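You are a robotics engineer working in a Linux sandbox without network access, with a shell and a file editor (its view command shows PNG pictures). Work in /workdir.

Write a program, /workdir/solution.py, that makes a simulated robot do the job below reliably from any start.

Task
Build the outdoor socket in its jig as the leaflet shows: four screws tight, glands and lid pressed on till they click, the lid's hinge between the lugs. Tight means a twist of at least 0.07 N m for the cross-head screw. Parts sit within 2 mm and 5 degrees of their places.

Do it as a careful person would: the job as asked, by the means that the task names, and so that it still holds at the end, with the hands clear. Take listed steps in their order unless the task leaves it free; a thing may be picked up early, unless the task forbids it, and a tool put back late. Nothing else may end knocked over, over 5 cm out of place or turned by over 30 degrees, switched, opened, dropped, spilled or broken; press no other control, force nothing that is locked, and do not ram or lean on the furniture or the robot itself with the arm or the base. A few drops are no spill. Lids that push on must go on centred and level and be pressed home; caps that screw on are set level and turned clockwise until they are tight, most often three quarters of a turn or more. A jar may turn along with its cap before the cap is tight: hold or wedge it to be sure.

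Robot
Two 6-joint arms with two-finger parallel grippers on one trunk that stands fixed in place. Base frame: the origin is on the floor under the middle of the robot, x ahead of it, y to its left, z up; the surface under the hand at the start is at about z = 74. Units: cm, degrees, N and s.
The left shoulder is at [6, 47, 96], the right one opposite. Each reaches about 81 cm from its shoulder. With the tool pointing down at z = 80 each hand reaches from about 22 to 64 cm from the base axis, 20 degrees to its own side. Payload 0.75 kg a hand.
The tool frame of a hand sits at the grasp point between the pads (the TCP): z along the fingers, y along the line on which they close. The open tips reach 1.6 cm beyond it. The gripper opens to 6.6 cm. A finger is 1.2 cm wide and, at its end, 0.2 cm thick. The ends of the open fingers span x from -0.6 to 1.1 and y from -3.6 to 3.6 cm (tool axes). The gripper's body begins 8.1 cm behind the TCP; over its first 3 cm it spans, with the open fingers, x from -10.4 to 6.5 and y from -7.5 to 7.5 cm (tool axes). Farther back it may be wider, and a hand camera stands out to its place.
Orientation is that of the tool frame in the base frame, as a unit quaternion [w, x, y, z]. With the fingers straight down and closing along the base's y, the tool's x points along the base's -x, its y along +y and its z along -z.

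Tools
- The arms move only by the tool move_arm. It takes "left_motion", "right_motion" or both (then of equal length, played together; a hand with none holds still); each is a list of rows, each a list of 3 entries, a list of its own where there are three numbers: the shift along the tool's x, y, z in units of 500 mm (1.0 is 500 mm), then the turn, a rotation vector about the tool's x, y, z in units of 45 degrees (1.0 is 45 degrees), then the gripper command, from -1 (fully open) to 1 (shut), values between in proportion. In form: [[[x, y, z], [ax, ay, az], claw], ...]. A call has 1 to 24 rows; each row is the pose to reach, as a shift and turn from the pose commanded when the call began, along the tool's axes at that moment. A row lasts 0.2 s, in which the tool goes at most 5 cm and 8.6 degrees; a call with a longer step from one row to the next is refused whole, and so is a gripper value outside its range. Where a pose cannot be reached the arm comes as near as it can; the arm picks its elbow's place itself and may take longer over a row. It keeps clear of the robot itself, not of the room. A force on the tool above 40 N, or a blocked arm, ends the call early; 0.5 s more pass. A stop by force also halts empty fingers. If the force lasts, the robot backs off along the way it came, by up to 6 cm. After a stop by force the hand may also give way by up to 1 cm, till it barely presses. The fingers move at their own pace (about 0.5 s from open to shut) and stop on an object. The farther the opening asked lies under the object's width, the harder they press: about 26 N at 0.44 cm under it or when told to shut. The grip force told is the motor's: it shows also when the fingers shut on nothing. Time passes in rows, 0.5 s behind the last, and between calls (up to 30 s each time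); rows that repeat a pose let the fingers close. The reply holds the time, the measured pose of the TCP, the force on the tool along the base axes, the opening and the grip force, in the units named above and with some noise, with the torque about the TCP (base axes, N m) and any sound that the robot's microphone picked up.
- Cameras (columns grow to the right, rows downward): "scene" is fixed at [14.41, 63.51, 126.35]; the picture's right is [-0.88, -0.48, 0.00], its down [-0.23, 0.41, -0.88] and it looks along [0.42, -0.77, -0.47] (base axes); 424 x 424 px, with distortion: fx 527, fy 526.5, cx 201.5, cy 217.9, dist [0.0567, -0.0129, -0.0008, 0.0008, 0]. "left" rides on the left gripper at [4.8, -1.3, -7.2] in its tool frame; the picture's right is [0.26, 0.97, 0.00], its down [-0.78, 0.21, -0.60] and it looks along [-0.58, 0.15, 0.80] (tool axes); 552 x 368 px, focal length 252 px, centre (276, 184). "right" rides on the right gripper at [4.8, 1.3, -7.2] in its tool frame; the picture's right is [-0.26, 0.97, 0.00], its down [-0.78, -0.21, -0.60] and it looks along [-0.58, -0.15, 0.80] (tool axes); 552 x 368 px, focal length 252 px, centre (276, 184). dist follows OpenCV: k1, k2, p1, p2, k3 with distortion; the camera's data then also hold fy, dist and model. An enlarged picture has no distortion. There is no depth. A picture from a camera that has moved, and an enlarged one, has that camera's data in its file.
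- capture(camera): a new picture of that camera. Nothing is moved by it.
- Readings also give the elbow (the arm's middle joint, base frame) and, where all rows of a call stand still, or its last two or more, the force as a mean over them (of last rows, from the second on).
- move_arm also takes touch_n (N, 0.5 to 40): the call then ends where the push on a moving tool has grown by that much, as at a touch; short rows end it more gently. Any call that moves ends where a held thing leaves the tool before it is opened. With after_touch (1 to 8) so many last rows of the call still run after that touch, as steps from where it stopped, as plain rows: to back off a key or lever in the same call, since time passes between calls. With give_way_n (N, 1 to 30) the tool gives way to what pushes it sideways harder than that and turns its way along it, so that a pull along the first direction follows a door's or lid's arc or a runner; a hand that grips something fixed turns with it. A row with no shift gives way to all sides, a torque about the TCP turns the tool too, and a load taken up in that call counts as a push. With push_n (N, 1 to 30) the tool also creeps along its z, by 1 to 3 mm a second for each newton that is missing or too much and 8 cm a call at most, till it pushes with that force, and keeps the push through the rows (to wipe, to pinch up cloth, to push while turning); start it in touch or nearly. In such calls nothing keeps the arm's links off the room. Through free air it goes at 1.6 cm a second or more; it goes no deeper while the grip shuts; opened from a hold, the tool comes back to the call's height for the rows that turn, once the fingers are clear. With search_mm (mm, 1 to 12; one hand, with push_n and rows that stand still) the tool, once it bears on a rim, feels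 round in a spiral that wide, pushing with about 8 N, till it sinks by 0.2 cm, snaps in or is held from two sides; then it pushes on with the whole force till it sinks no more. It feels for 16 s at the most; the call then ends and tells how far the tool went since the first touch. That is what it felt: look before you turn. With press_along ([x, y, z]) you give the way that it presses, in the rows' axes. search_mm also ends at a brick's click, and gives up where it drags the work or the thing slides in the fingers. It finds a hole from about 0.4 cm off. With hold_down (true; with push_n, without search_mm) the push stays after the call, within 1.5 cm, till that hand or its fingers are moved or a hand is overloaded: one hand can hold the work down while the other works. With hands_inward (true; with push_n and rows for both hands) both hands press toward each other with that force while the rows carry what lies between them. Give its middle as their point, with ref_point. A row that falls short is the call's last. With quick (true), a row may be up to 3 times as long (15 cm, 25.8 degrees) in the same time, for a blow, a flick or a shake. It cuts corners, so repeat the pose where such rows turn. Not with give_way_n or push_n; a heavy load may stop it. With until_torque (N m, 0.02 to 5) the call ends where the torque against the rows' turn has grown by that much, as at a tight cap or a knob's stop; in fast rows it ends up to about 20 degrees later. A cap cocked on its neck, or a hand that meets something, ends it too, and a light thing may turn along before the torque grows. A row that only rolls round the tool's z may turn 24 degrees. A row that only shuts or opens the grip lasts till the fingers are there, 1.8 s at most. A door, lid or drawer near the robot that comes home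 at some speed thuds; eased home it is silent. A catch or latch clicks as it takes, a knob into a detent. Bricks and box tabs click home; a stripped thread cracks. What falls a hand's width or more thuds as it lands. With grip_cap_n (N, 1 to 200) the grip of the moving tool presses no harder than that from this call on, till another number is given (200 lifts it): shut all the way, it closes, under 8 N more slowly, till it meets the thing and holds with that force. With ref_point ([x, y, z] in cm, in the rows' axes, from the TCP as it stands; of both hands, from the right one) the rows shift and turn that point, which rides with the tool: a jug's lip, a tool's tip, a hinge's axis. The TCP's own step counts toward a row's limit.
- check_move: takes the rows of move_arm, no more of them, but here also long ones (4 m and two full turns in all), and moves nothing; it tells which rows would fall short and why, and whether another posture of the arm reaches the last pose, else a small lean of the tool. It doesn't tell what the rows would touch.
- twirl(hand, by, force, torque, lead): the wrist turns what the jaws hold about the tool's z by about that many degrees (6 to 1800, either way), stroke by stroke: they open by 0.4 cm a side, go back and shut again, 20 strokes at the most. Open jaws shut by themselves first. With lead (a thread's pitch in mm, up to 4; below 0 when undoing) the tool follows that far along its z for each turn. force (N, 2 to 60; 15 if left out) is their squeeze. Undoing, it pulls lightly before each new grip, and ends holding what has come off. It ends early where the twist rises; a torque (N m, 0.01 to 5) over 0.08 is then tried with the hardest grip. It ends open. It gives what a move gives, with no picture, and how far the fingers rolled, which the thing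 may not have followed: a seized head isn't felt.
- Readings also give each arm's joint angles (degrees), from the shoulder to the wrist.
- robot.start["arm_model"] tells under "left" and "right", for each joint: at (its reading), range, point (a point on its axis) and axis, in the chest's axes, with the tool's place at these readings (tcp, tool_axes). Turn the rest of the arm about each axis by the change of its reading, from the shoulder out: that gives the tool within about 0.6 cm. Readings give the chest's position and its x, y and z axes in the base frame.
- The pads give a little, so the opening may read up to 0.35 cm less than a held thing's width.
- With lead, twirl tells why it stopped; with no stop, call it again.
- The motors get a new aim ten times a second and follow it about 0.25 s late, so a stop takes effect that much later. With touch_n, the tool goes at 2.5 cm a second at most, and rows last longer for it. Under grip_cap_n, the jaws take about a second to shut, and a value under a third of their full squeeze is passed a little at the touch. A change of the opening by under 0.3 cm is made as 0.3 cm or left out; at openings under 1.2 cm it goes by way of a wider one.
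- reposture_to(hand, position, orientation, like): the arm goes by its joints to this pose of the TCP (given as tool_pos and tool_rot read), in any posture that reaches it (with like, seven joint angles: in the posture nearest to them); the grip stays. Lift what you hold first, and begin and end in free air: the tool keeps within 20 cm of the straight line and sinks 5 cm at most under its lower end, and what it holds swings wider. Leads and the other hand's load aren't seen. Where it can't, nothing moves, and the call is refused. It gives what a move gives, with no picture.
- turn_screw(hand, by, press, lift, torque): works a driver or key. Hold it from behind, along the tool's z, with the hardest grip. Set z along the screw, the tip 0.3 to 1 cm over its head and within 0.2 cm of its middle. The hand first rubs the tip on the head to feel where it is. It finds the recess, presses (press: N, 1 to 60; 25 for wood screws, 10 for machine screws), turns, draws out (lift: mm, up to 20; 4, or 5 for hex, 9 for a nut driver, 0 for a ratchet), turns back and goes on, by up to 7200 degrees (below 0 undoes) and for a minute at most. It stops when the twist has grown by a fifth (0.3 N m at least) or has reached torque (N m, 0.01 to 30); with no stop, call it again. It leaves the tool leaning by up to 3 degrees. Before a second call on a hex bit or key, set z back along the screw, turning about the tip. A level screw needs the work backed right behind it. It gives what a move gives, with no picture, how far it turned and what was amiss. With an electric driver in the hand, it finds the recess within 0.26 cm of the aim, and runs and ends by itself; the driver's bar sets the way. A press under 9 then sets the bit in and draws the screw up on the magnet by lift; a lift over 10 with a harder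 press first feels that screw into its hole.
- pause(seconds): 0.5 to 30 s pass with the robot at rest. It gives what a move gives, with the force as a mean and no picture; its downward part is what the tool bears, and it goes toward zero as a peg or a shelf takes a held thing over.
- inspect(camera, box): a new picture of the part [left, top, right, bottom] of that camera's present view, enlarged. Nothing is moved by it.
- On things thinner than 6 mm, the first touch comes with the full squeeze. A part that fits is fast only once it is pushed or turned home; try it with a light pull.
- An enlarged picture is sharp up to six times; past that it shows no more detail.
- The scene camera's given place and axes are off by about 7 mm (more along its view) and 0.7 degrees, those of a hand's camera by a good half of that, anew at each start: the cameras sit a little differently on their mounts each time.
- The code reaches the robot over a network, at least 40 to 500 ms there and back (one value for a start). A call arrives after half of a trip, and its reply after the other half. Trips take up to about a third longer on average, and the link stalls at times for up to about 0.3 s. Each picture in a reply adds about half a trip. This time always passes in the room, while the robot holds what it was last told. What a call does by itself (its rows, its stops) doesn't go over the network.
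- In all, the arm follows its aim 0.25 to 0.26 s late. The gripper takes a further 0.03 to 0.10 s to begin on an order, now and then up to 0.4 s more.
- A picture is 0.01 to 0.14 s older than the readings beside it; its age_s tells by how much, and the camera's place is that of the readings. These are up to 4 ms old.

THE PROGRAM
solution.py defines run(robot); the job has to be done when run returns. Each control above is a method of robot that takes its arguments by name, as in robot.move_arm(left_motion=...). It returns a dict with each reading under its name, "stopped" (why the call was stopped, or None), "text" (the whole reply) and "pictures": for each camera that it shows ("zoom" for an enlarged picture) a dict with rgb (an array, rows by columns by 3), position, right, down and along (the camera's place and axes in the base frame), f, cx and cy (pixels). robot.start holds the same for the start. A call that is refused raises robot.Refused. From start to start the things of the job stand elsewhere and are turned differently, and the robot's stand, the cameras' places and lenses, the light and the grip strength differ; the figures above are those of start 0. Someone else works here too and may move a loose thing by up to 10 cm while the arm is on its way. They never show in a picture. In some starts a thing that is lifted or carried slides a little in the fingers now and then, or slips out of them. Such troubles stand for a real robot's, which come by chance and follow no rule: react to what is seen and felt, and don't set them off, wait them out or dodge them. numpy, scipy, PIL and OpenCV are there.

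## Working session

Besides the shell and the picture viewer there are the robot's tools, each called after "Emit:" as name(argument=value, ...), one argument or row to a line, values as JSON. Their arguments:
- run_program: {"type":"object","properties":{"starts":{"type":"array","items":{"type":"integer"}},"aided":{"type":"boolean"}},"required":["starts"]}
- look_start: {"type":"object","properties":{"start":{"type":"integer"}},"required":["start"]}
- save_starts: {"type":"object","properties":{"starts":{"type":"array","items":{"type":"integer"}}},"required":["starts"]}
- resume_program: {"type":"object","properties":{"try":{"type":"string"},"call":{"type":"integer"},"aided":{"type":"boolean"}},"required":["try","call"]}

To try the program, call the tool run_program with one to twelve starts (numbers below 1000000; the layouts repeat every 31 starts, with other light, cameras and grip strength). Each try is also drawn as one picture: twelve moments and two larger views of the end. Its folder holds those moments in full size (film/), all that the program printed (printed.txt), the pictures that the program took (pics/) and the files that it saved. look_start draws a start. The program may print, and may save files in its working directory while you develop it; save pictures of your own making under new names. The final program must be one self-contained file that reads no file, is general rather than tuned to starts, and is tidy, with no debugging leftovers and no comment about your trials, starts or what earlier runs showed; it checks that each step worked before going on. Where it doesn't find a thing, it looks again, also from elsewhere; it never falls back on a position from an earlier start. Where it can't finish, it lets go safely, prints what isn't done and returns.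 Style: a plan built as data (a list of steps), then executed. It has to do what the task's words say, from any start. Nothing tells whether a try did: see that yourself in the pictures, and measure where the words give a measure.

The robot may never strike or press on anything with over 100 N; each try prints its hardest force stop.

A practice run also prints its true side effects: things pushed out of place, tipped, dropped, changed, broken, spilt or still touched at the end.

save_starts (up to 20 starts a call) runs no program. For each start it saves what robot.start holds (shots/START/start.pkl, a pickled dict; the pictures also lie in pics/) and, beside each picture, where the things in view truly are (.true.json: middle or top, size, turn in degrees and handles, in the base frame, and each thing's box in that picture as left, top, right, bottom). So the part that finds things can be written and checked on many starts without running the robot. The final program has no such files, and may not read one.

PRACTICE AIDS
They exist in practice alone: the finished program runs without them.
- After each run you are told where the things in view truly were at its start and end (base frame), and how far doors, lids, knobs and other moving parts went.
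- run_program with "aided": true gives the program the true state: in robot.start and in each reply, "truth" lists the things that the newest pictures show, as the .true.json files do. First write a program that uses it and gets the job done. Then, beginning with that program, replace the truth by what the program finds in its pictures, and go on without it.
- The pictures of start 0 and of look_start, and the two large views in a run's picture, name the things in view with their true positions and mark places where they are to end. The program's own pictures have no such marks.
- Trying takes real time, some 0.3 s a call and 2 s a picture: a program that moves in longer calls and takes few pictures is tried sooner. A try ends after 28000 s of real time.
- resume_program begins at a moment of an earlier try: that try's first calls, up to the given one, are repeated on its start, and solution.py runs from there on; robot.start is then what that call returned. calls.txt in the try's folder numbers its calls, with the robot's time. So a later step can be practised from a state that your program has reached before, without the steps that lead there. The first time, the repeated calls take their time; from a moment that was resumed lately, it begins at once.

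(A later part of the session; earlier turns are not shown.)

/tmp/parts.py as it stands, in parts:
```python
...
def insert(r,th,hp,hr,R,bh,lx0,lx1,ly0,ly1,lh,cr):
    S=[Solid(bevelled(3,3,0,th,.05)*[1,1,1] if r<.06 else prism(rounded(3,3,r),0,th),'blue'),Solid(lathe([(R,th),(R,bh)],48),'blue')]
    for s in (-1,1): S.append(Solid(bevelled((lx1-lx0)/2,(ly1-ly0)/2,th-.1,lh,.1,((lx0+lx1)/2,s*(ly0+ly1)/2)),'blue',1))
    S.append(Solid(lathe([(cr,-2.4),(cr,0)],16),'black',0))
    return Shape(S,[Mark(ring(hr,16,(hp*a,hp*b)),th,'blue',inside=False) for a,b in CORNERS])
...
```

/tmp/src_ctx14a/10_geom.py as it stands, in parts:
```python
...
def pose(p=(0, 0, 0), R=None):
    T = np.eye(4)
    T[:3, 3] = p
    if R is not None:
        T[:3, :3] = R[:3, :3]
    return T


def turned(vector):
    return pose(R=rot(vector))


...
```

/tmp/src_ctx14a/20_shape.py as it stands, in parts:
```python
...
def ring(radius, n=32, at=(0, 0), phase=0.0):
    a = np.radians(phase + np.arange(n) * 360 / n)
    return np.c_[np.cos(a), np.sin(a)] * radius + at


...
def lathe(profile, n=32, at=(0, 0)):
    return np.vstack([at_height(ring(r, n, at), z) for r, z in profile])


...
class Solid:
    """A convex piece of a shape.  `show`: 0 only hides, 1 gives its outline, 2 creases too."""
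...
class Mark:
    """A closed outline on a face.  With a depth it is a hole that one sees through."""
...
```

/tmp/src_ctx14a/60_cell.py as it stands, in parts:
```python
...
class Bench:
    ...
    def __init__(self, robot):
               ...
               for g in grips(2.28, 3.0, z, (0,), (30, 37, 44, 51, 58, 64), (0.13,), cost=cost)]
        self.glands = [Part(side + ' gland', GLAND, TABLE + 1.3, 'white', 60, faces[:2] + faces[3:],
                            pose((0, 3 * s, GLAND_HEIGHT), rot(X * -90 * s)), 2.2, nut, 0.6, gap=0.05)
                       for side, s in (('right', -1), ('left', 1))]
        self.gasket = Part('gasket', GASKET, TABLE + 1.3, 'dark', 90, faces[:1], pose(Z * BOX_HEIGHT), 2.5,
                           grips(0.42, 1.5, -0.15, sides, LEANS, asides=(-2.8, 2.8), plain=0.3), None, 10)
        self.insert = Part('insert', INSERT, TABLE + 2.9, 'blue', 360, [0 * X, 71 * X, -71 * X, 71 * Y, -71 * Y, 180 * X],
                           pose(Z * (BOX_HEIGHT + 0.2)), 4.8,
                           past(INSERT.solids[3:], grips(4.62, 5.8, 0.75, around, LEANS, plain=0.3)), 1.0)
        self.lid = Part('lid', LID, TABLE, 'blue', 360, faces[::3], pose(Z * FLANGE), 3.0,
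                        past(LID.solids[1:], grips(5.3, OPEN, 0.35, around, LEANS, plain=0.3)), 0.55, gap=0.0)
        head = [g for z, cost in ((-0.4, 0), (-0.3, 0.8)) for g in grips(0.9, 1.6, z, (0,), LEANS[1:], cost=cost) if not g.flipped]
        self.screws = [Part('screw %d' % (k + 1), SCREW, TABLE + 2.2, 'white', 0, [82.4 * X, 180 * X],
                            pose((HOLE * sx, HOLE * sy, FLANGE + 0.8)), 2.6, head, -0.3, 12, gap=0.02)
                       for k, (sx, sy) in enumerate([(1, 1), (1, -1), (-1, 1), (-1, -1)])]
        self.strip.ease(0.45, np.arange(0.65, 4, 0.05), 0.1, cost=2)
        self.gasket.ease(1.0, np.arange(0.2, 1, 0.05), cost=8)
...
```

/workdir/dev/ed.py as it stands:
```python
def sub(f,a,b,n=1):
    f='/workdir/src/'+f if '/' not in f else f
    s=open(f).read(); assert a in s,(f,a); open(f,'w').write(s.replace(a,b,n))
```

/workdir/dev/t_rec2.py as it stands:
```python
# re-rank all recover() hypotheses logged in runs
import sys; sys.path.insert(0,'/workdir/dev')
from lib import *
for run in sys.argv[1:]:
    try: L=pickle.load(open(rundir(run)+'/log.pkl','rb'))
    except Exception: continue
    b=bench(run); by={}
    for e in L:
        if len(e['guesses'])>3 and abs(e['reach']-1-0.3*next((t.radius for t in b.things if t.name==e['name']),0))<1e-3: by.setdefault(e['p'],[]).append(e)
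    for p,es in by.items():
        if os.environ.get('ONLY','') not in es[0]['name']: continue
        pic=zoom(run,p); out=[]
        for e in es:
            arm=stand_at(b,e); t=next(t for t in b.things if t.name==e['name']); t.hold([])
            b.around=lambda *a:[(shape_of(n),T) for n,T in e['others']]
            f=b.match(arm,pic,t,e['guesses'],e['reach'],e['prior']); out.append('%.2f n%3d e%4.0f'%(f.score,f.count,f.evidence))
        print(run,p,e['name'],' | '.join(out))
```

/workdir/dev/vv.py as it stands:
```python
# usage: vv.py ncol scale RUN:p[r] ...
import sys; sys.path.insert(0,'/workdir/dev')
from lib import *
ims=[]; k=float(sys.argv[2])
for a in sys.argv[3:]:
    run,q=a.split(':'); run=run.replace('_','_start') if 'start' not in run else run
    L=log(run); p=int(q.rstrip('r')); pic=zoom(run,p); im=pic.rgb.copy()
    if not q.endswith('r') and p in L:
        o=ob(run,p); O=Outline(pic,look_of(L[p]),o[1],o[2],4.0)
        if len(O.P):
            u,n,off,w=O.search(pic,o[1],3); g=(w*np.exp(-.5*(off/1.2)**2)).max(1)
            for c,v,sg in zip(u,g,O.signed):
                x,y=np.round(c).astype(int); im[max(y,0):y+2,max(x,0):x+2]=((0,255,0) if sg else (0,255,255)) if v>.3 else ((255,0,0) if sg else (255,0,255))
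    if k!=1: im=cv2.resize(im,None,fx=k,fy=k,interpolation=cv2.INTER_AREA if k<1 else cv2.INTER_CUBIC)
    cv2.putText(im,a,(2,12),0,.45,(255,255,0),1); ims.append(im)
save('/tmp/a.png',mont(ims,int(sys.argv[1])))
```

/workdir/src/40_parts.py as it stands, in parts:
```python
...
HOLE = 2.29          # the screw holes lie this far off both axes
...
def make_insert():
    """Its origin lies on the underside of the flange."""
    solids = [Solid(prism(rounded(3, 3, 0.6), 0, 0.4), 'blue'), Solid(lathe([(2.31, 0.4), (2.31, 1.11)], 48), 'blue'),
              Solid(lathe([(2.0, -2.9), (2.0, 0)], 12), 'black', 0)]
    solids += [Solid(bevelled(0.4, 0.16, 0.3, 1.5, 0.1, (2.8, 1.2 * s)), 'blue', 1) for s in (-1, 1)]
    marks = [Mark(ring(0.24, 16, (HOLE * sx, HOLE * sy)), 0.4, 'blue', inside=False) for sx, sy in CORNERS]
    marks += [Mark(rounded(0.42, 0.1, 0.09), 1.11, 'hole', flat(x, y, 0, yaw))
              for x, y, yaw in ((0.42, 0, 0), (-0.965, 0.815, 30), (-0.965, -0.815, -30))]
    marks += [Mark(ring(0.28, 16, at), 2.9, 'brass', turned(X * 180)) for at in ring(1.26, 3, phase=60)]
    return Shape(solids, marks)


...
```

View /tmp/a.png

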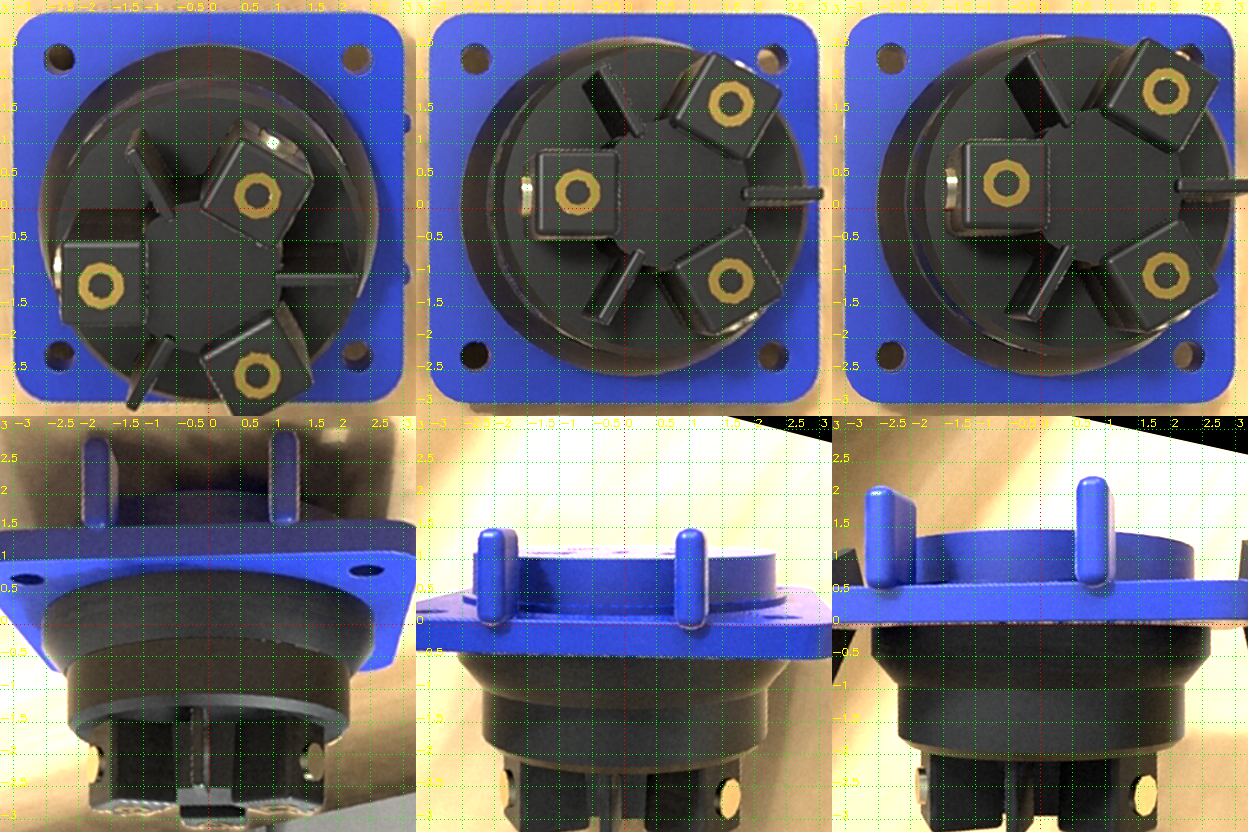

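```bash
cd /workdir; export OMP_NUM_THREADS=1 OPENBLAS_NUM_THREADS=1; python3 - <<'E'
import sys; sys.path.insert(0,'dev')
from ed import sub
sub('src/40_parts.py',"""              Solid(lathe([(2.0, -2.9), (2.0, 0)], 12), 'black', 0)]
""","""              Solid(lathe([(2.15, -0.9), (2.52, -0.45), (2.52, 0)]), 'black', 1),
              Solid(lathe([(1.85, -2.9), (2.15, -1.85), (2.15, -0.9)], 12), 'black', 0)]
""")
sub('src/40_parts.py',"""    marks = [Mark(ring(0.24, 16, (HOLE * sx, HOLE * sy)), 0.4, 'blue', inside=False) for sx, sy in CORNERS]
""","""    marks = [Mark(ring(0.24, 16, (HOLE * sx, HOLE * sy)), 0, 'blue', face, inside=False)
             for sx, sy in CORNERS for face in (pose(Z * 0.4), turned(X * 180))]
""")
sub('src/60_cell.py',"INSERT.solids[3:]","INSERT.solids[-2:]")
E
ONLY=insert python3 dev/t_rec2.py 060_start16 060_start11 060_start20
```

```text
060_start16 134 insert 0.59 n550 e  91 | 0.26 n603 e -59 | 0.26 n596 e -55 | 0.22 n591 e -70 | 0.26 n619 e -74 | 0.88 n430 e 220
060_start16 157 insert 0.21 n484 e -77 | 0.86 n401 e 184 | 0.86 n401 e 182 | 0.86 n402 e 184 | 0.86 n401 e 184 | 0.17 n472 e -84
060_start16 163 insert 0.69 n552 e 144 | 0.33 n584 e -13 | 0.27 n558 e -29 | 0.30 n597 e -27 | 0.34 n601 e  -5 | 0.95 n450 e 264
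060_start16 169 insert 0.79 n523 e 193 | 0.35 n382 e   3 | 0.53 n371 e  43 | 0.40 n402 e  15 | 0.40 n371 e   4 | 0.91 n470 e 264
060_start16 175 insert 0.79 n520 e 198 | 0.35 n379 e  -8 | 0.53 n375 e  42 | 0.37 n371 e  -1 | 0.39 n387 e  12 | 0.91 n471 e 265
060_start16 180 insert 0.78 n520 e 190 | 0.34 n384 e  -8 | 0.51 n384 e  38 | 0.42 n404 e  25 | 0.39 n393 e  13 | 0.92 n472 e 268
060_start16 185 insert 0.78 n521 e 190 | 0.34 n389 e  -4 | 0.52 n379 e  40 | 0.41 n407 e  22 | 0.39 n384 e  11 | 0.92 n473 e 268
060_start11 111 insert 0.95 n498 e 280 | 0.30 n303 e -29 | 0.31 n283 e -23 | 0.32 n368 e -32 | 0.29 n282 e -26 | 0.58 n492 e 114
060_start20 109 insert 0.34 n399 e   6 | 0.90 n320 e 151 | 0.89 n323 e 150 | 0.90 n320 e 151 | 0.90 n322 e 150 | 0.39 n294 e  30
```

```bash
cd /workdir; awk '/^STEP 3/,0' runs/060_start25/dev.txt | grep -v chi | cut -c1-200 | grep -v 'settle\|jaws' | head -120
```

```text
STEP 3 set the box into the jig
[42] plan ('box', (False,), 'left', 8, array([-0. ,  0. ,  3.9]), 'F', array([29., 12.]), 90, array([ 0.  ,  0.14, -0.99]), False)
  [46 p19] l sees box 0.91 n892 reach 1.5 d [ 0.04 -0.06  0.03] [ 0.1  0.3 -0.1]
  [48 p20] l sees box 0.87 n1077 reach 0.5 d [ 0.    0.02 -0.03] [0.3 0.  0. ]
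  [59 p21] l sees box 0.80 n1194 reach 0.3 d [0.01 0.02 0.03] [-0.1  0.   0. ]
[59] pick (True, 5.9, array([ 0.08,  0.02,  0.09,  0.16, -0.04,  0.18]))
  [61] STOPPED stopped in row 11 (left hand): the held thing left the tool; the commanded pose is now the measured one
TROUBLE in 3 set the box into the jig : the box slipped out of the fingers
  [66 p23] l sees box 0.95 n711 reach 2.4 d [ 0.33 -0.    0.02] [0.  0.2 3.1]
  [66 p23] l sees box 0.85 n306 reach 2.4 d [ 0.33  0.44 -0.97] [ 81.3 -39.1  -1.9]
  [66 p23] l sees box 0.85 n307 reach 2.4 d [ 0.24  0.19 -0.96] [-2.7 -5.9 -2.9]
  [66 p23] l sees box 0.98 n432 reach 2.4 d [ 0.34 -0.    0.02] [ 0.2  0.1 -2.9]
[66] plan ('box', (False,), 'right', 40, array([1.2, 0. , 4.3]), 'n', array([55.05, -4.34]), 0, array([ 0.64,  0.  , -0.77]), True)
  [72 p24] r sees box 0.82 n557 reach 1.9 d [-0.61  0.15  0.03] [0.1 0.2 0.4]
  [74 p25] r sees box 0.71 n631 reach 1.0 d [-0.04 -0.01  0.01] [ 0.1  0.2 -0.1]
  [76 p26] r sees box 0.74 n661 reach 1.0 d [0.01 0.   0.02] [-0.  -0.   0.1]
  [78 p27] r sees box 0.73 n666 reach 1.0 d [-0. -0. -0.] [0.  0.1 0. ]
  [80 p28] r sees box 0.77 n662 reach 1.0 d [-0.03 -0.   -0.01] [-0.  -0.  -0.1]
  [86 p29] r sees box 0.68 n644 reach 0.3 d [ 0.05  0.07 -0.  ] [ 0.1 -0.1  0.3]
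[86] pick (True, 5.94, array([ 0.03, -0.01, -0.03, -0.13, -0.17, -0.03]))
  doubt 0.30
  [89 p30] r sees jig 0.69 n400 reach 0.9 d [-0.25  0.42 -0.14] [1.  0.3 0.5]
  doubt 0.08
  doubt 0.08
  doubt 0.08
  [92 p31] r sees box 0.82 n749 reach 0.2 d [ 0.2   0.   -0.24] [ 0.  -2.5 -0. ]
  [93 p32] r sees jig 0.00 n0 reach 0.4 d [ 0. -0. -0.] [0. 0. 0.]
  line up [ 0.22 -0.19  1.14] [ 0.3 -2.3 -0.3]
  [96 p33] r sees box 0.81 n761 reach 0.2 d [ 0.01 -0.    0.  ] [-0.  -0.1 -0.1]
  [97 p34] r sees jig 0.94 n32 reach 0.4 d [-0.13  0.15  0.01] [ 0.2 -0.   0.1]
  line up [0.08 0.01 0.16] [ 0.1 -0.2 -0.1]
   feel left 5.66 short 5.70 [0.02 0.03 5.7 ] [-0.8  0.1  0.5]
   feel left 5.26 short 5.68 [0.16 0.02 5.68] [-0.8  0.4  2.9]
   feel left 4.86 short 5.66 [0.27 0.06 5.66] [-1.6  0.3  4.3]
   feel left 4.46 short 5.65 [0.42 0.11 5.65] [-1.8  0.2  6.7]
  [105 p35] r sees jig 0.18 n202 reach 0.4 d [-0.06  0.18 -0.03] [-0.  -0.   0.2]
  [108 p36] r sees jig 0.68 n713 reach 0.4 d [-0.22  0.05 -0.08] [-0.5 -0.1  0.2]
  [109 p37] r sees box 0.13 n749 reach 0.6 d [-0.03 -1.12 -0.37] [ -5.1 -10.9   2.6]
  [113 p38] r sees jig 0.60 n1000 reach 0.3 d [-0.09  0.03  0.02] [-0.3  0.2 -0.1]
  [114 p39] r sees box 0.31 n620 reach 0.6 d [ 0.79 -0.05 -0.14] [-2.9 -5.4 -1.3]
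TROUBLE in 3 set the box into the jig : the box does not show in its place
[114] plan ('box', (False,), 'right', 33, array([1.2, 0. , 4.3]), 'F', array([55.05, -4.34]), 0, array([ 0.54,  0.  , -0.84]), True)
  [119 p40] r sees box 0.22 n789 reach 1.3 d [-0.68 -0.05 -0.36] [ 0.   0.9 -0.3]
[119] pick (False, 6.59, None)
  [122 p41] r sees jig 0.58 n977 reach 0.3 d [ 0.04 -0.03  0.04] [-0.1 -0.1 -0. ]
  [124 p43] r sees box 0.28 n641 reach 2.4 d [-1.26 -0.87  1.24] [ 1.1 -0.5  5.2]
  [124 p43] r sees box 0.75 n188 reach 2.4 d [ 1.47 -1.71 -4.18] [-87.7  -1.5  -1.1]
  [124 p43] r sees box 0.72 n189 reach 2.4 d [ 2.41 -0.95 -5.22] [2.9 0.3 0.6]
  [124 p43] r sees box 0.32 n422 reach 2.4 d [0.71 0.16 0.64] [-1.7  0.  -0.5]
[124] plan ('box', (False,), 'right', 29, array([ 0.62, -0.96,  1.52]), 'F', array([27.75, -3.83]), 120, array([-0.44,  0.28, -0.85]), False)
  [130 p44] r sees box 0.43 n363 reach 1.3 d [-1.38 -1.58  1.09] [-2.   2.3  1.9]
[130] pick (False, 6.59, None)
  [134 p45] r sees jig 0.51 n835 reach 0.3 d [ 0.05  0.01 -0.01] [-0.  -0.3 -0.1]
  [136 p47] r sees box 0.23 n570 reach 2.4 d [-0.87 -0.71  0.27] [ 2.4 -1.8  4. ]
  [136 p47] r sees box 0.54 n332 reach 2.4 d [ 2.08 -0.46  0.42] [-93.4  -5.1  -3.9]
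  [136 p47] r sees box 0.52 n327 reach 2.4 d [ 2.07 -0.23  0.45] [-3.8  0.4  0.5]
  [136 p47] r sees box 0.00 n0 reach 2.4 d [ 1.88 -0.63 -5.04] [ 0.6  0.3 -0. ]
  [137 p48] r sees box 0.08 n421 reach 2.4 d [-1.09 -0.65 -1.03] [ 2.3  0.3 -5.7]
  [137 p48] r sees box 0.22 n200 reach 2.4 d [ 1.47 -3.11 -0.76] [-0.4 -1.3  4.8]
  [137 p48] r sees box 0.10 n367 reach 2.4 d [-2.77 -0.78  1.05] [-1.4 -0.  -4.7]
  [137 p48] r sees box 0.06 n193 reach 2.4 d [-0.47 -0.66 -2.23] [-0.2  0.   5.9]
  [138 p49] r sees box 0.31 n382 reach 2.4 d [ 2.62 -0.2  -1.29] [-0.2 -0.3 -3.9]
  [138 p49] r sees box 0.35 n191 reach 2.4 d [ 1.16 -0.65 -3.13] [ 0.3 -0.3 -3.9]
  [138 p49] r sees box 0.35 n101 reach 2.4 d [ 1.84 -0.35 -1.31] [ 1.  -0.6 -4.3]
  [138 p49] r sees box 0.31 n146 reach 2.4 d [-2.07  0.55  0.86] [ 0.4 -0.8  0.4]
  [139 p50] r sees box 0.28 n384 reach 2.4 d [-3.33 -1.09 -1.94] [-0.3  0.2  5.7]
  [139 p50] r sees box 0.32 n201 reach 2.4 d [-0.95 -1.41 -1.03] [-0.2  0.3  0.1]
  [139 p50] r sees box 0.27 n197 reach 2.4 d [-0.87 -1.4  -0.64] [-0.   0.2  5.1]
  [139 p50] r sees box 0.48 n347 reach 2.4 d [-3.32 -1.08 -1.99] [-0.7  0.1 -0.4]
  [145 p51] l sees jig 0.55 n936 reach 0.7 d [-0.07  0.04 -0.  ] [ 0.3  0.1 -0.1]
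  [147 p53] l sees box 0.17 n369 reach 2.4 d [ 0.92  0.24 -1.78] [-1.5 -0.  -0.8]
  [147 p53] l sees box 0.58 n482 reach 2.4 d [0.02 0.35 1.22] [-50.5  62.8   4.3]
  [147 p53] l sees box 0.57 n483 reach 2.4 d [-0.18  0.19  1.22] [ 6.2 -7.3 -0.5]
  [147 p53] l sees box 0.65 n380 reach 2.4 d [-0.67  0.47  2.21] [ 5.4 -7.9  5.7]
[147] plan ('box', (False,), 'right', 29, array([0.22, 0.47, 3.99]), 'F', array([29.,  6.]), 76, array([ 0.03,  0.34, -0.94]), False)
  [155 p54] r sees box 0.13 n514 reach 1.2 d [-0.1  -0.35 -0.58] [ 1.  -0.4 -0.2]
[155] pick (False, 6.59, None)
  [158 p55] r sees jig 0.56 n1011 reach 0.3 d [0.03 0.02 0.05] [ 0.  -0.1 -0.1]
  [160 p57] r sees box 0.28 n647 reach 2.4 d [-0.93 -1.34  0.51] [-0.7  0.1 -5.7]
  [160 p57] r sees box 0.51 n223 reach 2.4 d [ 2.34  0.35 -3.33] [-82.5  -2.7  -4.6]
  [160 p57] r sees box 0.53 n305 reach 2.4 d [-2.43 -0.89  0.69] [-5.7  2.5  0.5]
  [160 p57] r sees box 0.28 n293 reach 2.4 d [ 1.9   0.82 -2.16] [-0.3  1.   7.5]
  [161 p58] r sees box 0.18 n752 reach 2.4 d [-0.31 -1.79  1.3 ] [-2.5 -0.9  0.8]
  [161 p58] r sees box 0.34 n383 reach 2.4 d [ 2.93 -1.93  1.89] [ 1.4 -4.1 -1.8]
  [161 p58] r sees box 0.36 n317 reach 2.4 d [ 3.2  -1.95  1.9 ] [ 1.2 -4.2  4.4]
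  [161 p58] r sees box 0.38 n500 reach 2.4 d [ 2.94 -1.46  2.81] [ 2.8 -2.9  0.1]
  [162 p59] r sees box 0.07 n543 reach 2.4 d [ 2.17  0.53 -2.25] [ 1.4 -0.2  4.1]
  [162 p59] r sees box 0.05 n230 reach 2.4 d [-0.76  0.6  -2.  ] [-0.1  0.   0.5]
  [162 p59] r sees box 0.05 n165 reach 2.4 d [-1.44  1.28 -1.79] [-0.2  0.2  3.9]
  [162 p59] r sees box 0.07 n359 reach 2.4 d [ 1.16  0.6  -1.81] [ 2.5 -0.1 -0.6]
  [163 p60] r sees box 0.19 n657 reach 2.4 d [-2.56  0.75  1.15] [ 0.6 -0.4 -0.1]
  [163 p60] r sees box 0.20 n300 reach 2.4 d [-2.46  0.49  2.43] [0.9 0.8 1.4]
  [163 p60] r sees box 0.29 n325 reach 2.4 d [-3.05 -1.39  2.09] [-0.8  0.2  0.3]
  [163 p60] r sees box 0.31 n468 reach 2.4 d [-2.55  0.93  3.29] [0.4 0.7 0.2]
  [164 p61] r sees box 0.11 n753 reach 2.4 d [-1.78 -1.38  0.72] [-0.1  0.2  4. ]
  [164 p61] r sees box 0.14 n452 reach 2.4 d [-1.88 -1.97  1.31] [-1.1 -0.3  3.9]
  [164 p61] r sees box 0.16 n360 reach 2.4 d [-1.9  -1.59  0.36] [ 2.5  1.1 -3.2]
  [164 p61] r sees box 0.14 n384 reach 2.4 d [-2.39 -2.07 -0.54] [-0.2 -0.2  2.7]
  [168 p62] r sees jig 0.53 n1126 reach 0.3 d [-0.05  0.   -0.05] [-0.1  0.2  0. ]
  [170 p64] r sees box 0.13 n639 reach 2.4 d [-0.88 -0.38 -0.08] [ 0.3  1.  -3.9]
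  [170 p64] r sees box 0.24 n264 reach 2.4 d [-1.02 -0.25 -0.56] [0.6 0.7 0.5]
  [170 p64] r sees box 0.27 n407 reach 2.4 d [ 2.25 -1.39  1.21] [-1.3 -1.1 -3.4]
  [170 p64] r sees box 0.39 n226 reach 2.4 d [-1.    0.82 -2.58] [-0.5 -0.6 -0.9]
  [171 p65] r sees box 0.23 n521 reach 2.4 d [ 0.68 -2.35 -2.65] [-1.1  0.1 10.6]
  [171 p65] r sees box 0.12 n355 reach 2.4 d [-2.66  1.66 -0.82] [ 3.  -1.8 -0.4]
  [171 p65] r sees box 0.15 n322 reach 2.4 d [-2.48  1.75 -0.7 ] [ 0.7 -0.5 -2.7]
  [171 p65] r sees box 0.23 n326 reach 2.4 d [-2.22  0.03 -2.08] [-3.6  4.5 -3. ]
  [172 p66] r sees box 0.23 n396 reach 2.4 d [-3.41 -0.82  0.72] [-1.7  3.8 -5.3]
  [172 p66] r sees box 0.28 n130 reach 2.4 d [ 1.72 -1.88 -2.95] [-0.   3.4 -0.5]
  [172 p66] r sees box 0.64 n220 reach 2.4 d [-1.03 -0.63 -2.26] [11.4  6.2  1.6]
  [172 p66] r sees box 0.36 n243 reach 2.4 d [ 1.32  3.07 -4.2 ] [ 1.9 -1.6 -2.1]
[172] plan None
[172] plan None
[172] plan None
[172] plan None
[172] plan None
  [177 p67] r sees electric driver 0.92 n296 reach 1.8 d [ 0.38 -0.   -0.09] [-0.3 -0.9  1.5]
  [179 p68] r sees electric driver 0.96 n282 reach 0.7 d [ 0.05 -0.15  0.02] [-0.3 -0.5 -0.5]
  [181 p69] r sees electric driver 0.95 n288 reach 0.6 d [ 0.04 -0.01 -0.02] [-0.  -0.1 -0.1]
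  [188 p70] r sees electric driver 0.84 n416 reach 0.6 d [0.22 0.04 0.02] [ 0.4 -0.6 -0.1]
```

```bash
cd /workdir; export OMP_NUM_THREADS=1; python3 dev/vv.py 3 0.8 060_25:29 060_25:30 060_25:31 060_25:34 060_25:35 060_25:37; grep -n 'chi' runs/060_start25/dev.txt | sed -n 18,32p | cut -c1-200
```

```text
64:    chi 0.0 [-0.    0.    0.   -0.06 -0.03  0.  ] [0.01 0.01 0.01 0.15 0.1  0.23] [-0.5 -0.   0.   3.8  0.3  3.8  0.  -0.1  0. ]
66:    chi 0.0 [-0.    0.    0.01  0.04 -0.02  0.  ] [0.01 0.01 0.01 0.15 0.1  0.22] [-0.5 -0.   0.   3.8  0.3  3.8  0.  -0.1  0. ]
73:    chi 7.0 [ 0.24 -0.43  0.14 -1.03 -0.3  -0.5 ] [0.06 0.06 0.06 0.14 0.21 0.28] [-1.1 -0.   0.   3.7  0.5  3.1 -0.3  0.4 -0. ]
92:    chi 7.6 [ 0.22 -0.05  0.08  0.54  0.13 -0.22] [0.01 0.01 0.02 0.14 0.15 0.1 ] [-1.4 -0.  -0.1  4.   0.5  3.  -0.4  0.4 -0. ]
95:    chi 2.9 [ 0.09 -0.03 -0.02  0.29 -0.22  0.08] [0.01 0.01 0.02 0.11 0.12 0.08] [-1.4 -0.  -0.1  4.   0.4  2.9 -0.4  0.4 -0.1]
103:    chi 0.7 [-0.04  0.03 -0.04  0.15  0.09  0.04] [0.01 0.01 0.03 0.13 0.14 0.09] [-1.4  0.  -0.1  4.   0.4  2.9 -0.4  0.3 -0.1]
108:    chi 1196.9 [  2.67   0.12   0.78  24.65   0.01 -84.18] [0.08 0.04 0.09 0.37 0.86 0.76] [-1.4  0.  -0.2  4.   0.4  2.9 -0.4  0.3 -0.1]
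115:    chi 1.2 [-0.05 -0.01  0.01  0.03  0.32  0.12] [0.01 0.01 0.03 0.18 0.16 0.11] [-1.4  0.  -0.2  4.1  0.4  2.9 -0.4  0.3 -0.1]
133:    chi 1.3 [ 0.07 -0.04  0.   -0.32 -0.11  0.09] [0.01 0.02 0.04 0.16 0.16 0.12] [-0.3  0.2 -0.   1.3 -0.7  0.9 -0.8  0.5 -0. ]
138:    chi 94.9 [-0.37 -0.03  2.18  0.76 -9.58  0.  ] [0.03 0.03 0.03 0.35 0.4  0.3 ] [-0.3  0.2 -0.   1.3 -0.7  0.9 -0.7  0.5 -0. ]
144:    chi 0.8 [-0.03 -0.02 -0.05 -0.01  0.1   0.14] [0.01 0.01 0.03 0.14 0.14 0.09] [-1.4  0.  -0.2  4.1  0.4  2.9 -0.4  0.3 -0.1]
166:    chi 0.8 [ 0.05 -0.    0.05  0.09 -0.24 -0.04] [0.02 0.01 0.03 0.14 0.17 0.1 ] [-1.4  0.  -0.2  4.1  0.4  2.9 -0.4  0.3 -0.1]
179:    chi 85.7 [-2.21  0.08  0.5  -0.01 12.83 -2.18] [0.16 0.26 0.04 0.33 0.36 0.93] [-1.4  0.  -0.1  4.1  0.4  2.9 -0.4  0.3 -0.1]
187:    chi 3.4 [ 0.    0.    0.09  0.29  0.88 -0.01] [0.11 0.03 0.02 0.11 0.45 0.27] [-1.4  0.1 -0.2  4.   0.5  2.9 -0.4  0.3 -0.1]
189:    chi 1.0 [-0.   -0.   -0.02  0.27  0.48 -0.  ] [0.08 0.03 0.01 0.1  0.32 0.38] [-1.3  0.1 -0.2  4.   0.4  3.  -0.4  0.2 -0. ]
```

View /tmp/a.png

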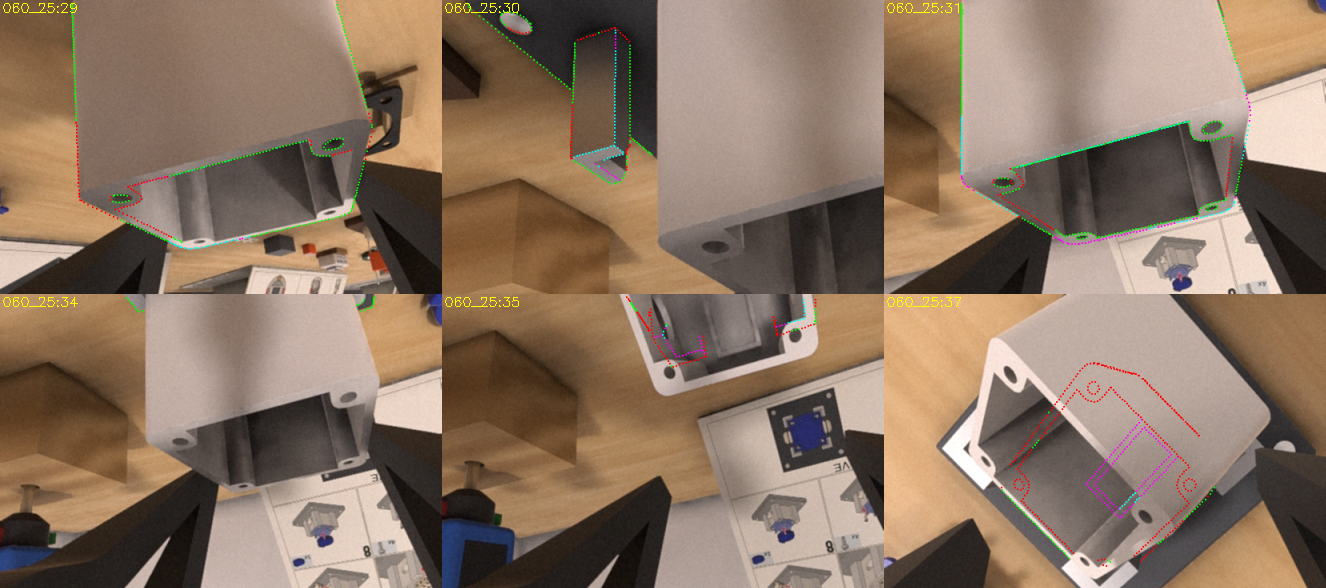

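```bash
cd /workdir; awk '/^STEP 11/,0' runs/060_start11/dev.txt | grep -v chi | cut -c1-200 | grep -v 'settle\|jaws\|doubt' | head -60
```

```text
STEP 11 stand screw 2 in its hole
[529] plan ('screw 2', (False,), 'right', 22, array([ 0. ,  0. , -0.4]), 'n', array([ 52.26, -12.31]), 30, array([ 0.05,  0.37, -0.93]), True)
  [533 p145] r sees stand 0.83 n386 reach 1.3 d [-0.01  0.03  0.  ] [ 0.1  0.1 -0. ]
  [534 p146] r sees screw 2 0.66 n133 reach 0.7 d [-0.01  0.02  0.  ] [-0.  -0.1 -0.3]
  [536 p147] r sees screw 2 0.84 n156 reach 0.4 d [ 0.01 -0.01 -0.03] [-0.   0.2  0. ]
  [538 p148] r sees screw 2 0.79 n152 reach 0.4 d [ 0.01  0.02 -0.05] [-0.   0.1  0. ]
  [544 p149] r sees screw 2 0.99 n211 reach 0.3 d [ 0.05  0.03 -0.11] [-0.8 -1.4 -0. ]
[544] pick (True, 0.8, array([ 0.  , -0.03, -0.12, -0.54, -1.08, -0.07]))
  [547 p150] r sees jig 0.66 n1342 reach 0.3 d [ 0.02  0.05 -0.02] [ 0.7 -0.2 -0. ]
  [548 p151] r sees screw hole 0.81 n61 reach 0.3 d [-0.04 -0.04 -0.02] [-0.  -0.1 -0. ]
  [549 p152] r sees screw 2 0.94 n218 reach 0.2 d [-0.  0. -0.] [-0.3 -0.  -0. ]
  [550 p153] r sees screw hole 0.81 n61 reach 0.1 d [-0.   -0.01 -0.01] [-0.1 -0.   0. ]
  line up [0.16 0.03 0.87] [-0.7  0.4  0.1]
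  [555 p154] r sees screw 2 0.97 n216 reach 0.2 d [-0. -0.  0.] [ 0.1 -0.1 -0. ]
  [556 p155] r sees screw hole 0.67 n51 reach 0.2 d [-0.01  0.    0.01] [-0. -0.  0.]
  line up [0.   0.01 0.08] [ 0.3 -0.1 -0.1]
   feel left 1.33 short 1.24 [-0.03 -0.02  1.24] [-0.4 -0.7  0.2]
   feel left 1.08 short 1.17 [0.05 0.02 1.17] [-0.2 -0.1  0.5]
   feel left 0.83 short 0.93 [0.03 0.02 0.93] [0.1 0.  0.2]
   feel left 0.58 short 0.50 [0.01 0.01 0.5 ] [-0.8 -0.2  0.3]
   feel left 0.33 short 0.33 [0.09 0.08 0.33] [-0.7 -0.2  1. ]
   feel left 0.08 short 0.08 [0.08 0.07 0.08] [0.1 0.1 0.3]
   feel left -0.17 short -0.05 [ 0.11  0.11 -0.05] [0.3 0.2 0.3]
  [567 p156] r sees jig 0.67 n1512 reach 0.2 d [-0.    0.01 -0.03] [-0.  -0.2  0.1]
  [568 p157] r sees screw 2 0.53 n127 reach 0.6 d [-0.08 -0.35 -0.28] [-2.3  1.3 -0.5]
  misfit screw 2 [-0.25 -0.27 -0.28 -1.38  2.24 -0.49]
TROUBLE in 11 stand screw 2 in its hole : the screw 2 does not sit right
[568] plan ('screw 2', (False,), 'right', 29, array([ 0. ,  0. , -0.4]), 'n', array([ 52.26, -12.31]), 30, array([ 0.  ,  0.48, -0.87]), True)
  [572 p158] r sees screw 2 0.62 n96 reach 1.2 d [0.05 0.32 0.29] [-0.  -0.8  1.5]
[572] pick (False, 1.57, None)
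[572] plan None
[572] plan None
  [577 p159] r sees electric driver 0.94 n299 reach 1.6 d [ 0.39 -0.22 -0.05] [-0.3 -0.8  1.3]
  [579 p160] r sees electric driver 0.96 n282 reach 0.6 d [ 0.11 -0.06  0.02] [-0.1 -0.5 -0.4]
  [581 p161] r sees electric driver 0.96 n289 reach 0.6 d [ 0.07 -0.02  0.03] [-0.  -0.1 -0.3]
  [586 p162] r sees electric driver 0.92 n425 reach 0.6 d [-0.03  0.06 -0.03] [ 0.3 -0.   0. ]
TROUBLE in 11 stand screw 2 in its hole : there is no room to move the screw 2 to
  [589 p163] r sees hole in the tool block 0.96 n69 reach 1.6 d [ 0.19 -0.02 -0.01] [-0.   0.1  0. ]
  [590 p164] r sees electric driver 0.93 n421 reach 0.2 d [ 0.01  0.   -0.02] [ 0. -0.  0.]
  [591 p165] r sees hole in the tool block 0.96 n69 reach 0.4 d [-0.   -0.01 -0.04] [0.1 0.2 0.1]
  line up [-0.16 -0.04  1.8 ] [ 0.1 -0.1 -0.1]
  [595 p166] r sees electric driver 0.88 n421 reach 0.2 d [-0.01  0.    0.  ] [0.  0.1 0. ]
  [596 p167] r sees hole in the tool block 0.98 n53 reach 0.4 d [ 0.04  0.05 -0.01] [-0.   0.2 -0. ]
  line up [-0.03 -0.02  0.02] [-0.  -0.  -0.1]
   feel left 6.82 short 6.81 [-0.08 -0.07  6.81] [-0.1 -0.1 -0.2]
   feel left 6.42 short 6.46 [-0.04 -0.06  6.46] [-0.2 -0.4 -0.4]
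   feel left 6.02 short 6.03 [-0.03 -0.06  6.03] [-0.3 -0.2  0.2]
   feel left 5.62 short 5.58 [-0.01 -0.06  5.58] [ 0.2 -0.4 -0. ]
   feel left 5.22 short 5.24 [-0.01 -0.07  5.24] [-0.5 -0.4 -0.2]
   feel left 4.82 short 4.83 [ 0.03 -0.12  4.83] [-0.2 -0.   0.1]
   feel left 4.42 short 4.38 [-0.02 -0.13  4.38] [ 0.  -0.2  0.1]
   feel left 4.02 short 3.97 [-0.05 -0.1   3.97] [ 0.  -0.1 -0.2]
   feel left 3.62 short 3.58 [ 0.   -0.07  3.58] [-0.4 -0.2 -0.1]
   feel left 3.22 short 3.19 [ 0.02 -0.08  3.19] [-0.3 -0.5 -0. ]
   feel left 2.82 short 2.78 [-0.   -0.08  2.78] [ 0.1 -0.3  0.1]
   feel left 2.42 short 2.40 [ 0.01 -0.09  2.4 ] [-0.4 -0.1 -0.2]
   feel left 2.02 short 2.11 [-0.04 -0.06  2.11] [-0.1 -0.1  0.4]
   feel left 1.62 short 1.79 [-0.05 -0.07  1.79] [0.3 0.4 0.4]
   feel left 1.22 short 1.29 [-0.04 -0.03  1.29] [-0.1  0.4  0.9]
   feel left 0.82 short 0.90 [-0.08 -0.06  0.9 ] [0.  0.6 0.2]
```

```bash
cd /workdir; awk '/^STEP 10/,0' runs/060_start28/dev.txt | grep -v chi | cut -c1-200 | grep -v 'settle\|jaws\|doubt\|feel left [1]' | awk 'NR<60' 
```

```text
STEP 10 stand screw 1 in its hole
[475] plan ('screw 1', (False,), 'right', 44, array([ 0. ,  0. , -0.3]), 'n', array([58.3 , -2.57]), 22, array([ 0.64,  0.27, -0.72]), True)
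  [480 p126] r sees stand 0.85 n493 reach 1.4 d [-0.02  0.   -0.09] [0.1 0.1 0. ]
  [481 p127] r sees screw 1 0.65 n115 reach 0.7 d [ 0.08  0.03 -0.02] [-0.2  0.3 -0.2]
  [483 p128] r sees screw 1 0.69 n138 reach 0.4 d [-0.01  0.   -0.03] [-0.1 -0.1 -0. ]
  [488 p129] r sees screw 1 0.92 n217 reach 0.3 d [ 0.09  0.01 -0.15] [-3.9 -0.5 -0.1]
[488] pick (True, 0.79, array([ 0.11,  0.  , -0.21, -3.99, -0.48,  0.05]))
  [491 p130] r sees jig 0.85 n561 reach 0.3 d [ 0.05 -0.06 -0.03] [-0.1 -0.5 -0.1]
  [492 p131] r sees screw hole 0.00 n0 reach 0.3 d [-0.03 -0.1  -0.09] [-0.4  0.4 -0.4]
  [493 p132] r sees screw 1 0.69 n219 reach 0.2 d [ 0.01  0.   -0.01] [-0.  -0.1  0. ]
  [494 p133] r sees screw hole 0.00 n0 reach 0.2 d [-0.02 -0.09 -0.07] [-0.3  0.3 -0.3]
  line up [-0.12 -0.04  0.69] [-0.6  0.6 -0.2]
  [501 p134] r sees screw 1 0.69 n220 reach 0.2 d [-0.01 -0.    0.  ] [-0.   0.1  0. ]
  [502 p135] r sees screw hole 0.43 n24 reach 0.2 d [ 0.13 -0.16  0.14] [-0.2 -0.2 -0. ]
  line up [-0.3   0.2  -0.02] [0.2 0.  0.4]
  [509 p136] r sees screw 1 0.67 n219 reach 0.2 d [ 0.01  0.   -0.01] [ 0. -0.  0.]
  [510 p137] r sees screw hole 0.00 n0 reach 0.2 d [-0.11  0.16 -0.09] [0.3 0.7 0.9]
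  line up [-0.1   0.1   0.08] [-0.  -0.2  0.2]
  [516 p138] r sees screw 1 0.67 n219 reach 0.2 d [ 0.  0. -0.] [0. 0. 0.]
  [516 p138] r sees screw 1 0.66 n219 reach 0.8 d [-0.01 -0.    0.  ] [ 0.  -0.  -1.7]
  [517 p139] r sees screw hole 0.47 n25 reach 0.2 d [ 0.04 -0.13  0.01] [0. 0. 0.]
  line up [-0.09  0.15 -0.02] [ 0.1  0.1 -0.2]
  [521 p140] r sees screw 1 0.66 n220 reach 0.2 d [ 0. -0.  0.] [0.1 0.  0.1]
  [521 p140] r sees screw 1 0.66 n222 reach 0.8 d [-0.02 -0.01  0.01] [ 0.2 -0.1 -2.4]
  [522 p141] r sees screw hole 0.29 n37 reach 0.2 d [ 0.09 -0.09  0.12] [0. 0. 0.]
  line up [0.04 0.03 0.08] [ 0.2 -0.3  0.2]
   feel left 0.83 short 1.11 [-0.   -0.03  1.11] [-3.3 -3.6  3.5]
  [527 p142] r sees screw 1 0.62 n203 reach 0.2 d [-0.04 -0.01  0.02] [-1.3  1.4  0. ]
  [527 p142] r sees screw 1 0.54 n104 reach 0.8 d [ 0.04  0.02 -0.02] [-2.2  3.4  0.7]
  [528 p143] r sees screw hole 0.00 n0 reach 0.2 d [-0.11 -0.   -0.18] [-0.3  1.1  0.2]
  line up [-0.11 -0.17 -0.09] [-1.6  1.7 -0.5]
  [534 p144] r sees screw 1 0.59 n116 reach 0.2 d [ 0.04  0.01 -0.03] [0.2 0.1 0.1]
  [534 p144] r sees screw 1 0.65 n105 reach 0.8 d [-0.01 -0.75  0.82] [ 5.3 10.9 -1.5]
  [535 p145] r sees screw hole 0.40 n33 reach 0.2 d [ 0.06 -0.03  0.1 ] [-0.  0. -0.]
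  line up [-0.24 -0.04  0.09] [ 0.  -0.2 -0.3]
  [537 p146] r sees screw 1 0.60 n116 reach 0.2 d [ 0.04  0.01 -0.02] [0.3 0.1 0.1]
  [537 p146] r sees screw 1 0.66 n106 reach 0.8 d [-0.06 -0.78  0.88] [ 4.1 14.2 -2.3]
  [538 p147] r sees screw hole 0.37 n40 reach 0.2 d [ 0.07 -0.03  0.08] [ 0.   0.1 -0. ]
  line up [ 0.01 -0.01  0.02] [0.1 0.2 0. ]
   feel left 0.77 short 1.13 [ 0.18 -0.02  1.13] [-0.3 -0.4  1.9]
   feel left 0.52 short 1.12 [0.22 0.   1.12] [-1.  -1.4  3. ]
  [544 p148] r sees screw 1 0.50 n118 reach 0.2 d [0.11 0.05 0.22] [ 0.1 -0.1  0.1]
  [544 p148] r sees screw 1 0.62 n92 reach 0.8 d [ 0.23 -0.68  0.73] [7.  6.2 1.2]
  [545 p149] r sees screw hole 0.37 n30 reach 0.2 d [ 0.05 -0.1  -0.01] [ 0.2  0.1 -0. ]
  line up [ 0.01 -0.12 -0.05] [-0.1  0.2 -0.1]
  [551 p150] r sees screw 1 0.63 n116 reach 0.2 d [ 0.03  0.01 -0.03] [0.7 0.2 0.1]
  [551 p150] r sees screw 1 0.39 n129 reach 0.8 d [ 0.12  0.04 -0.34] [-1.1  5.5 -0.2]
  [552 p151] r sees screw hole 0.47 n59 reach 0.2 d [-0.01  0.08  0.16] [ 0.1 -0.3 -0. ]
  line up [-0.25 -0.12  0.12] [0.5 0.1 0.2]
  [554 p152] r sees screw 1 0.66 n117 reach 0.2 d [ 0.03  0.01 -0.02] [0.1 0.  0. ]
  [554 p152] r sees screw 1 0.37 n216 reach 0.8 d [-0.26 -0.11 -0.28] [ 3.8 -9.   3.1]
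  [555 p153] r sees screw hole 0.36 n60 reach 0.2 d [-0.12  0.09  0.06] [ 0.1 -0.7  0. ]
  line up [ 0.04  0.04 -0.01] [0.1 0.1 0.2]
   feel left 0.99 short 1.14 [ 0.09 -0.15  1.14] [0.2 0.4 0.7]
   feel left 0.74 short 1.10 [ 0.13 -0.12  1.1 ] [-2.2 -2.7  3.1]
  [560 p154] r sees screw 1 0.58 n113 reach 0.2 d [ 0.05  0.02 -0.01] [ 0.4 -0.1  0. ]
  [560 p154] r sees screw 1 0.54 n134 reach 0.8 d [-0.7  -0.74  0.55] [ 2.4  8.9 -2.3]
  [561 p155] r sees screw hole 0.00 n0 reach 0.3 d [ 0.09 -0.09  0.11] [-0.  -0.7 -0.5]
  line up [-0.16 -0.17 -0.15] [-0.5  0.4 -0.1]
```

```bash
cd /workdir; export OMP_NUM_THREADS=1; python3 dev/vv.py 4 0.62 060_11:155 060_11:156 060_11:157 060_11:158 060_28:129 060_28:130 060_28:131 060_28:132 060_28:135 060_28:141 060_28:144 060_28:151; grep -n 'misfit screw' runs/060*/dev.txt | cut -c6-120
```

```text
060_start1/dev.txt:481:  misfit screw 1 [-0.01 -0.02 -0.   -0.64  1.35 -0.09]
060_start1/dev.txt:525:  misfit screw 2 [-0.01 -0.03 -0.07 -1.1  -8.98 -0.08]
060_start1/dev.txt:587:  misfit screw 3 [-0.01  0.04 -0.02 -0.59  0.8  -0.06]
060_start1/dev.txt:631:  misfit screw 4 [-0.01  0.07 -0.05 -0.45  0.16 -0.32]
060_start11/dev.txt:512:  misfit screw 1 [ 0.04 -0.02  0.   -1.17  0.74  0.01]
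060_start11/dev.txt:553:  misfit screw 2 [-0.25 -0.27 -0.28 -1.38  2.24 -0.49]
060_start2/dev.txt:550:  misfit screw 1 [ 0.01  0.03 -0.15  1.21  0.51 -0.16]
060_start2/dev.txt:598:  misfit screw 2 [ 0.02  0.03 -0.06  0.42  0.63 -0.11]
060_start2/dev.txt:637:  misfit screw 3 [ 0.02 -0.   -0.02 -0.35  1.4   0.21]
060_start2/dev.txt:684:  misfit screw 4 [-0.04  0.02 -0.08  1.81 -0.47  0.33]
060_start20/dev.txt:564:  misfit screw 1 [ 0.01 -0.1  -0.02  9.26  1.73  0.02]
060_start20/dev.txt:618:  misfit screw 2 [-0.03 -0.09 -0.03  9.84 -9.27  1.23]
060_start20/dev.txt:671:  misfit screw 3 [-0.03 -0.03 -0.01  0.73  1.15 -0.14]
060_start20/dev.txt:717:  misfit screw 4 [ 0.01 -0.02 -0.01  0.25  0.54  0.  ]
060_start23/dev.txt:508:  misfit screw 1 [-0.01  0.06 -0.16  0.57 -0.02 -0.52]
060_start23/dev.txt:570:  misfit screw 2 [ 0.15 -0.32 -0.29 -3.83  0.17  0.02]
060_start23/dev.txt:624:  misfit screw 2 [-0.04 -0.11 -0.04  8.55  3.56 -0.02]
060_start23/dev.txt:668:  misfit screw 3 [ 0.04  0.02 -0.02  0.44  0.26  0.09]
060_start23/dev.txt:711:  misfit screw 4 [-0.02  0.02 -0.08  0.39  1.43 -0.78]
060_start29/dev.txt:740:  misfit screw 1 [ 0.01  0.02 -0.02 -0.49 -0.6   0.03]
060_start29/dev.txt:802:  misfit screw 2 [ 0.03 -0.14 -0.04 18.19  3.82  0.18]
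060_start29/dev.txt:846:  misfit screw 3 [ 0.05 -0.04 -0.06  1.34 -0.31 -0.03]
060_start29/dev.txt:890:  misfit screw 4 [ 0.05 -0.06 -0.05  1.62 -0.18  0.25]
060_start3/dev.txt:490:  misfit screw 1 [-0.02 -0.   -0.04  0.09 -0.07 -0.23]
060_start3/dev.txt:529:  misfit screw 2 [-0.05 -0.02 -0.    2.99 -7.36 -0.03]
060_start3/dev.txt:572:  misfit screw 3 [ 0.04  0.03 -0.12  2.13 -0.96 -0.05]
060_start3/dev.txt:617:  misfit screw 4 [ 0.05  0.01 -0.08  1.3  -0.22  0.23]
```

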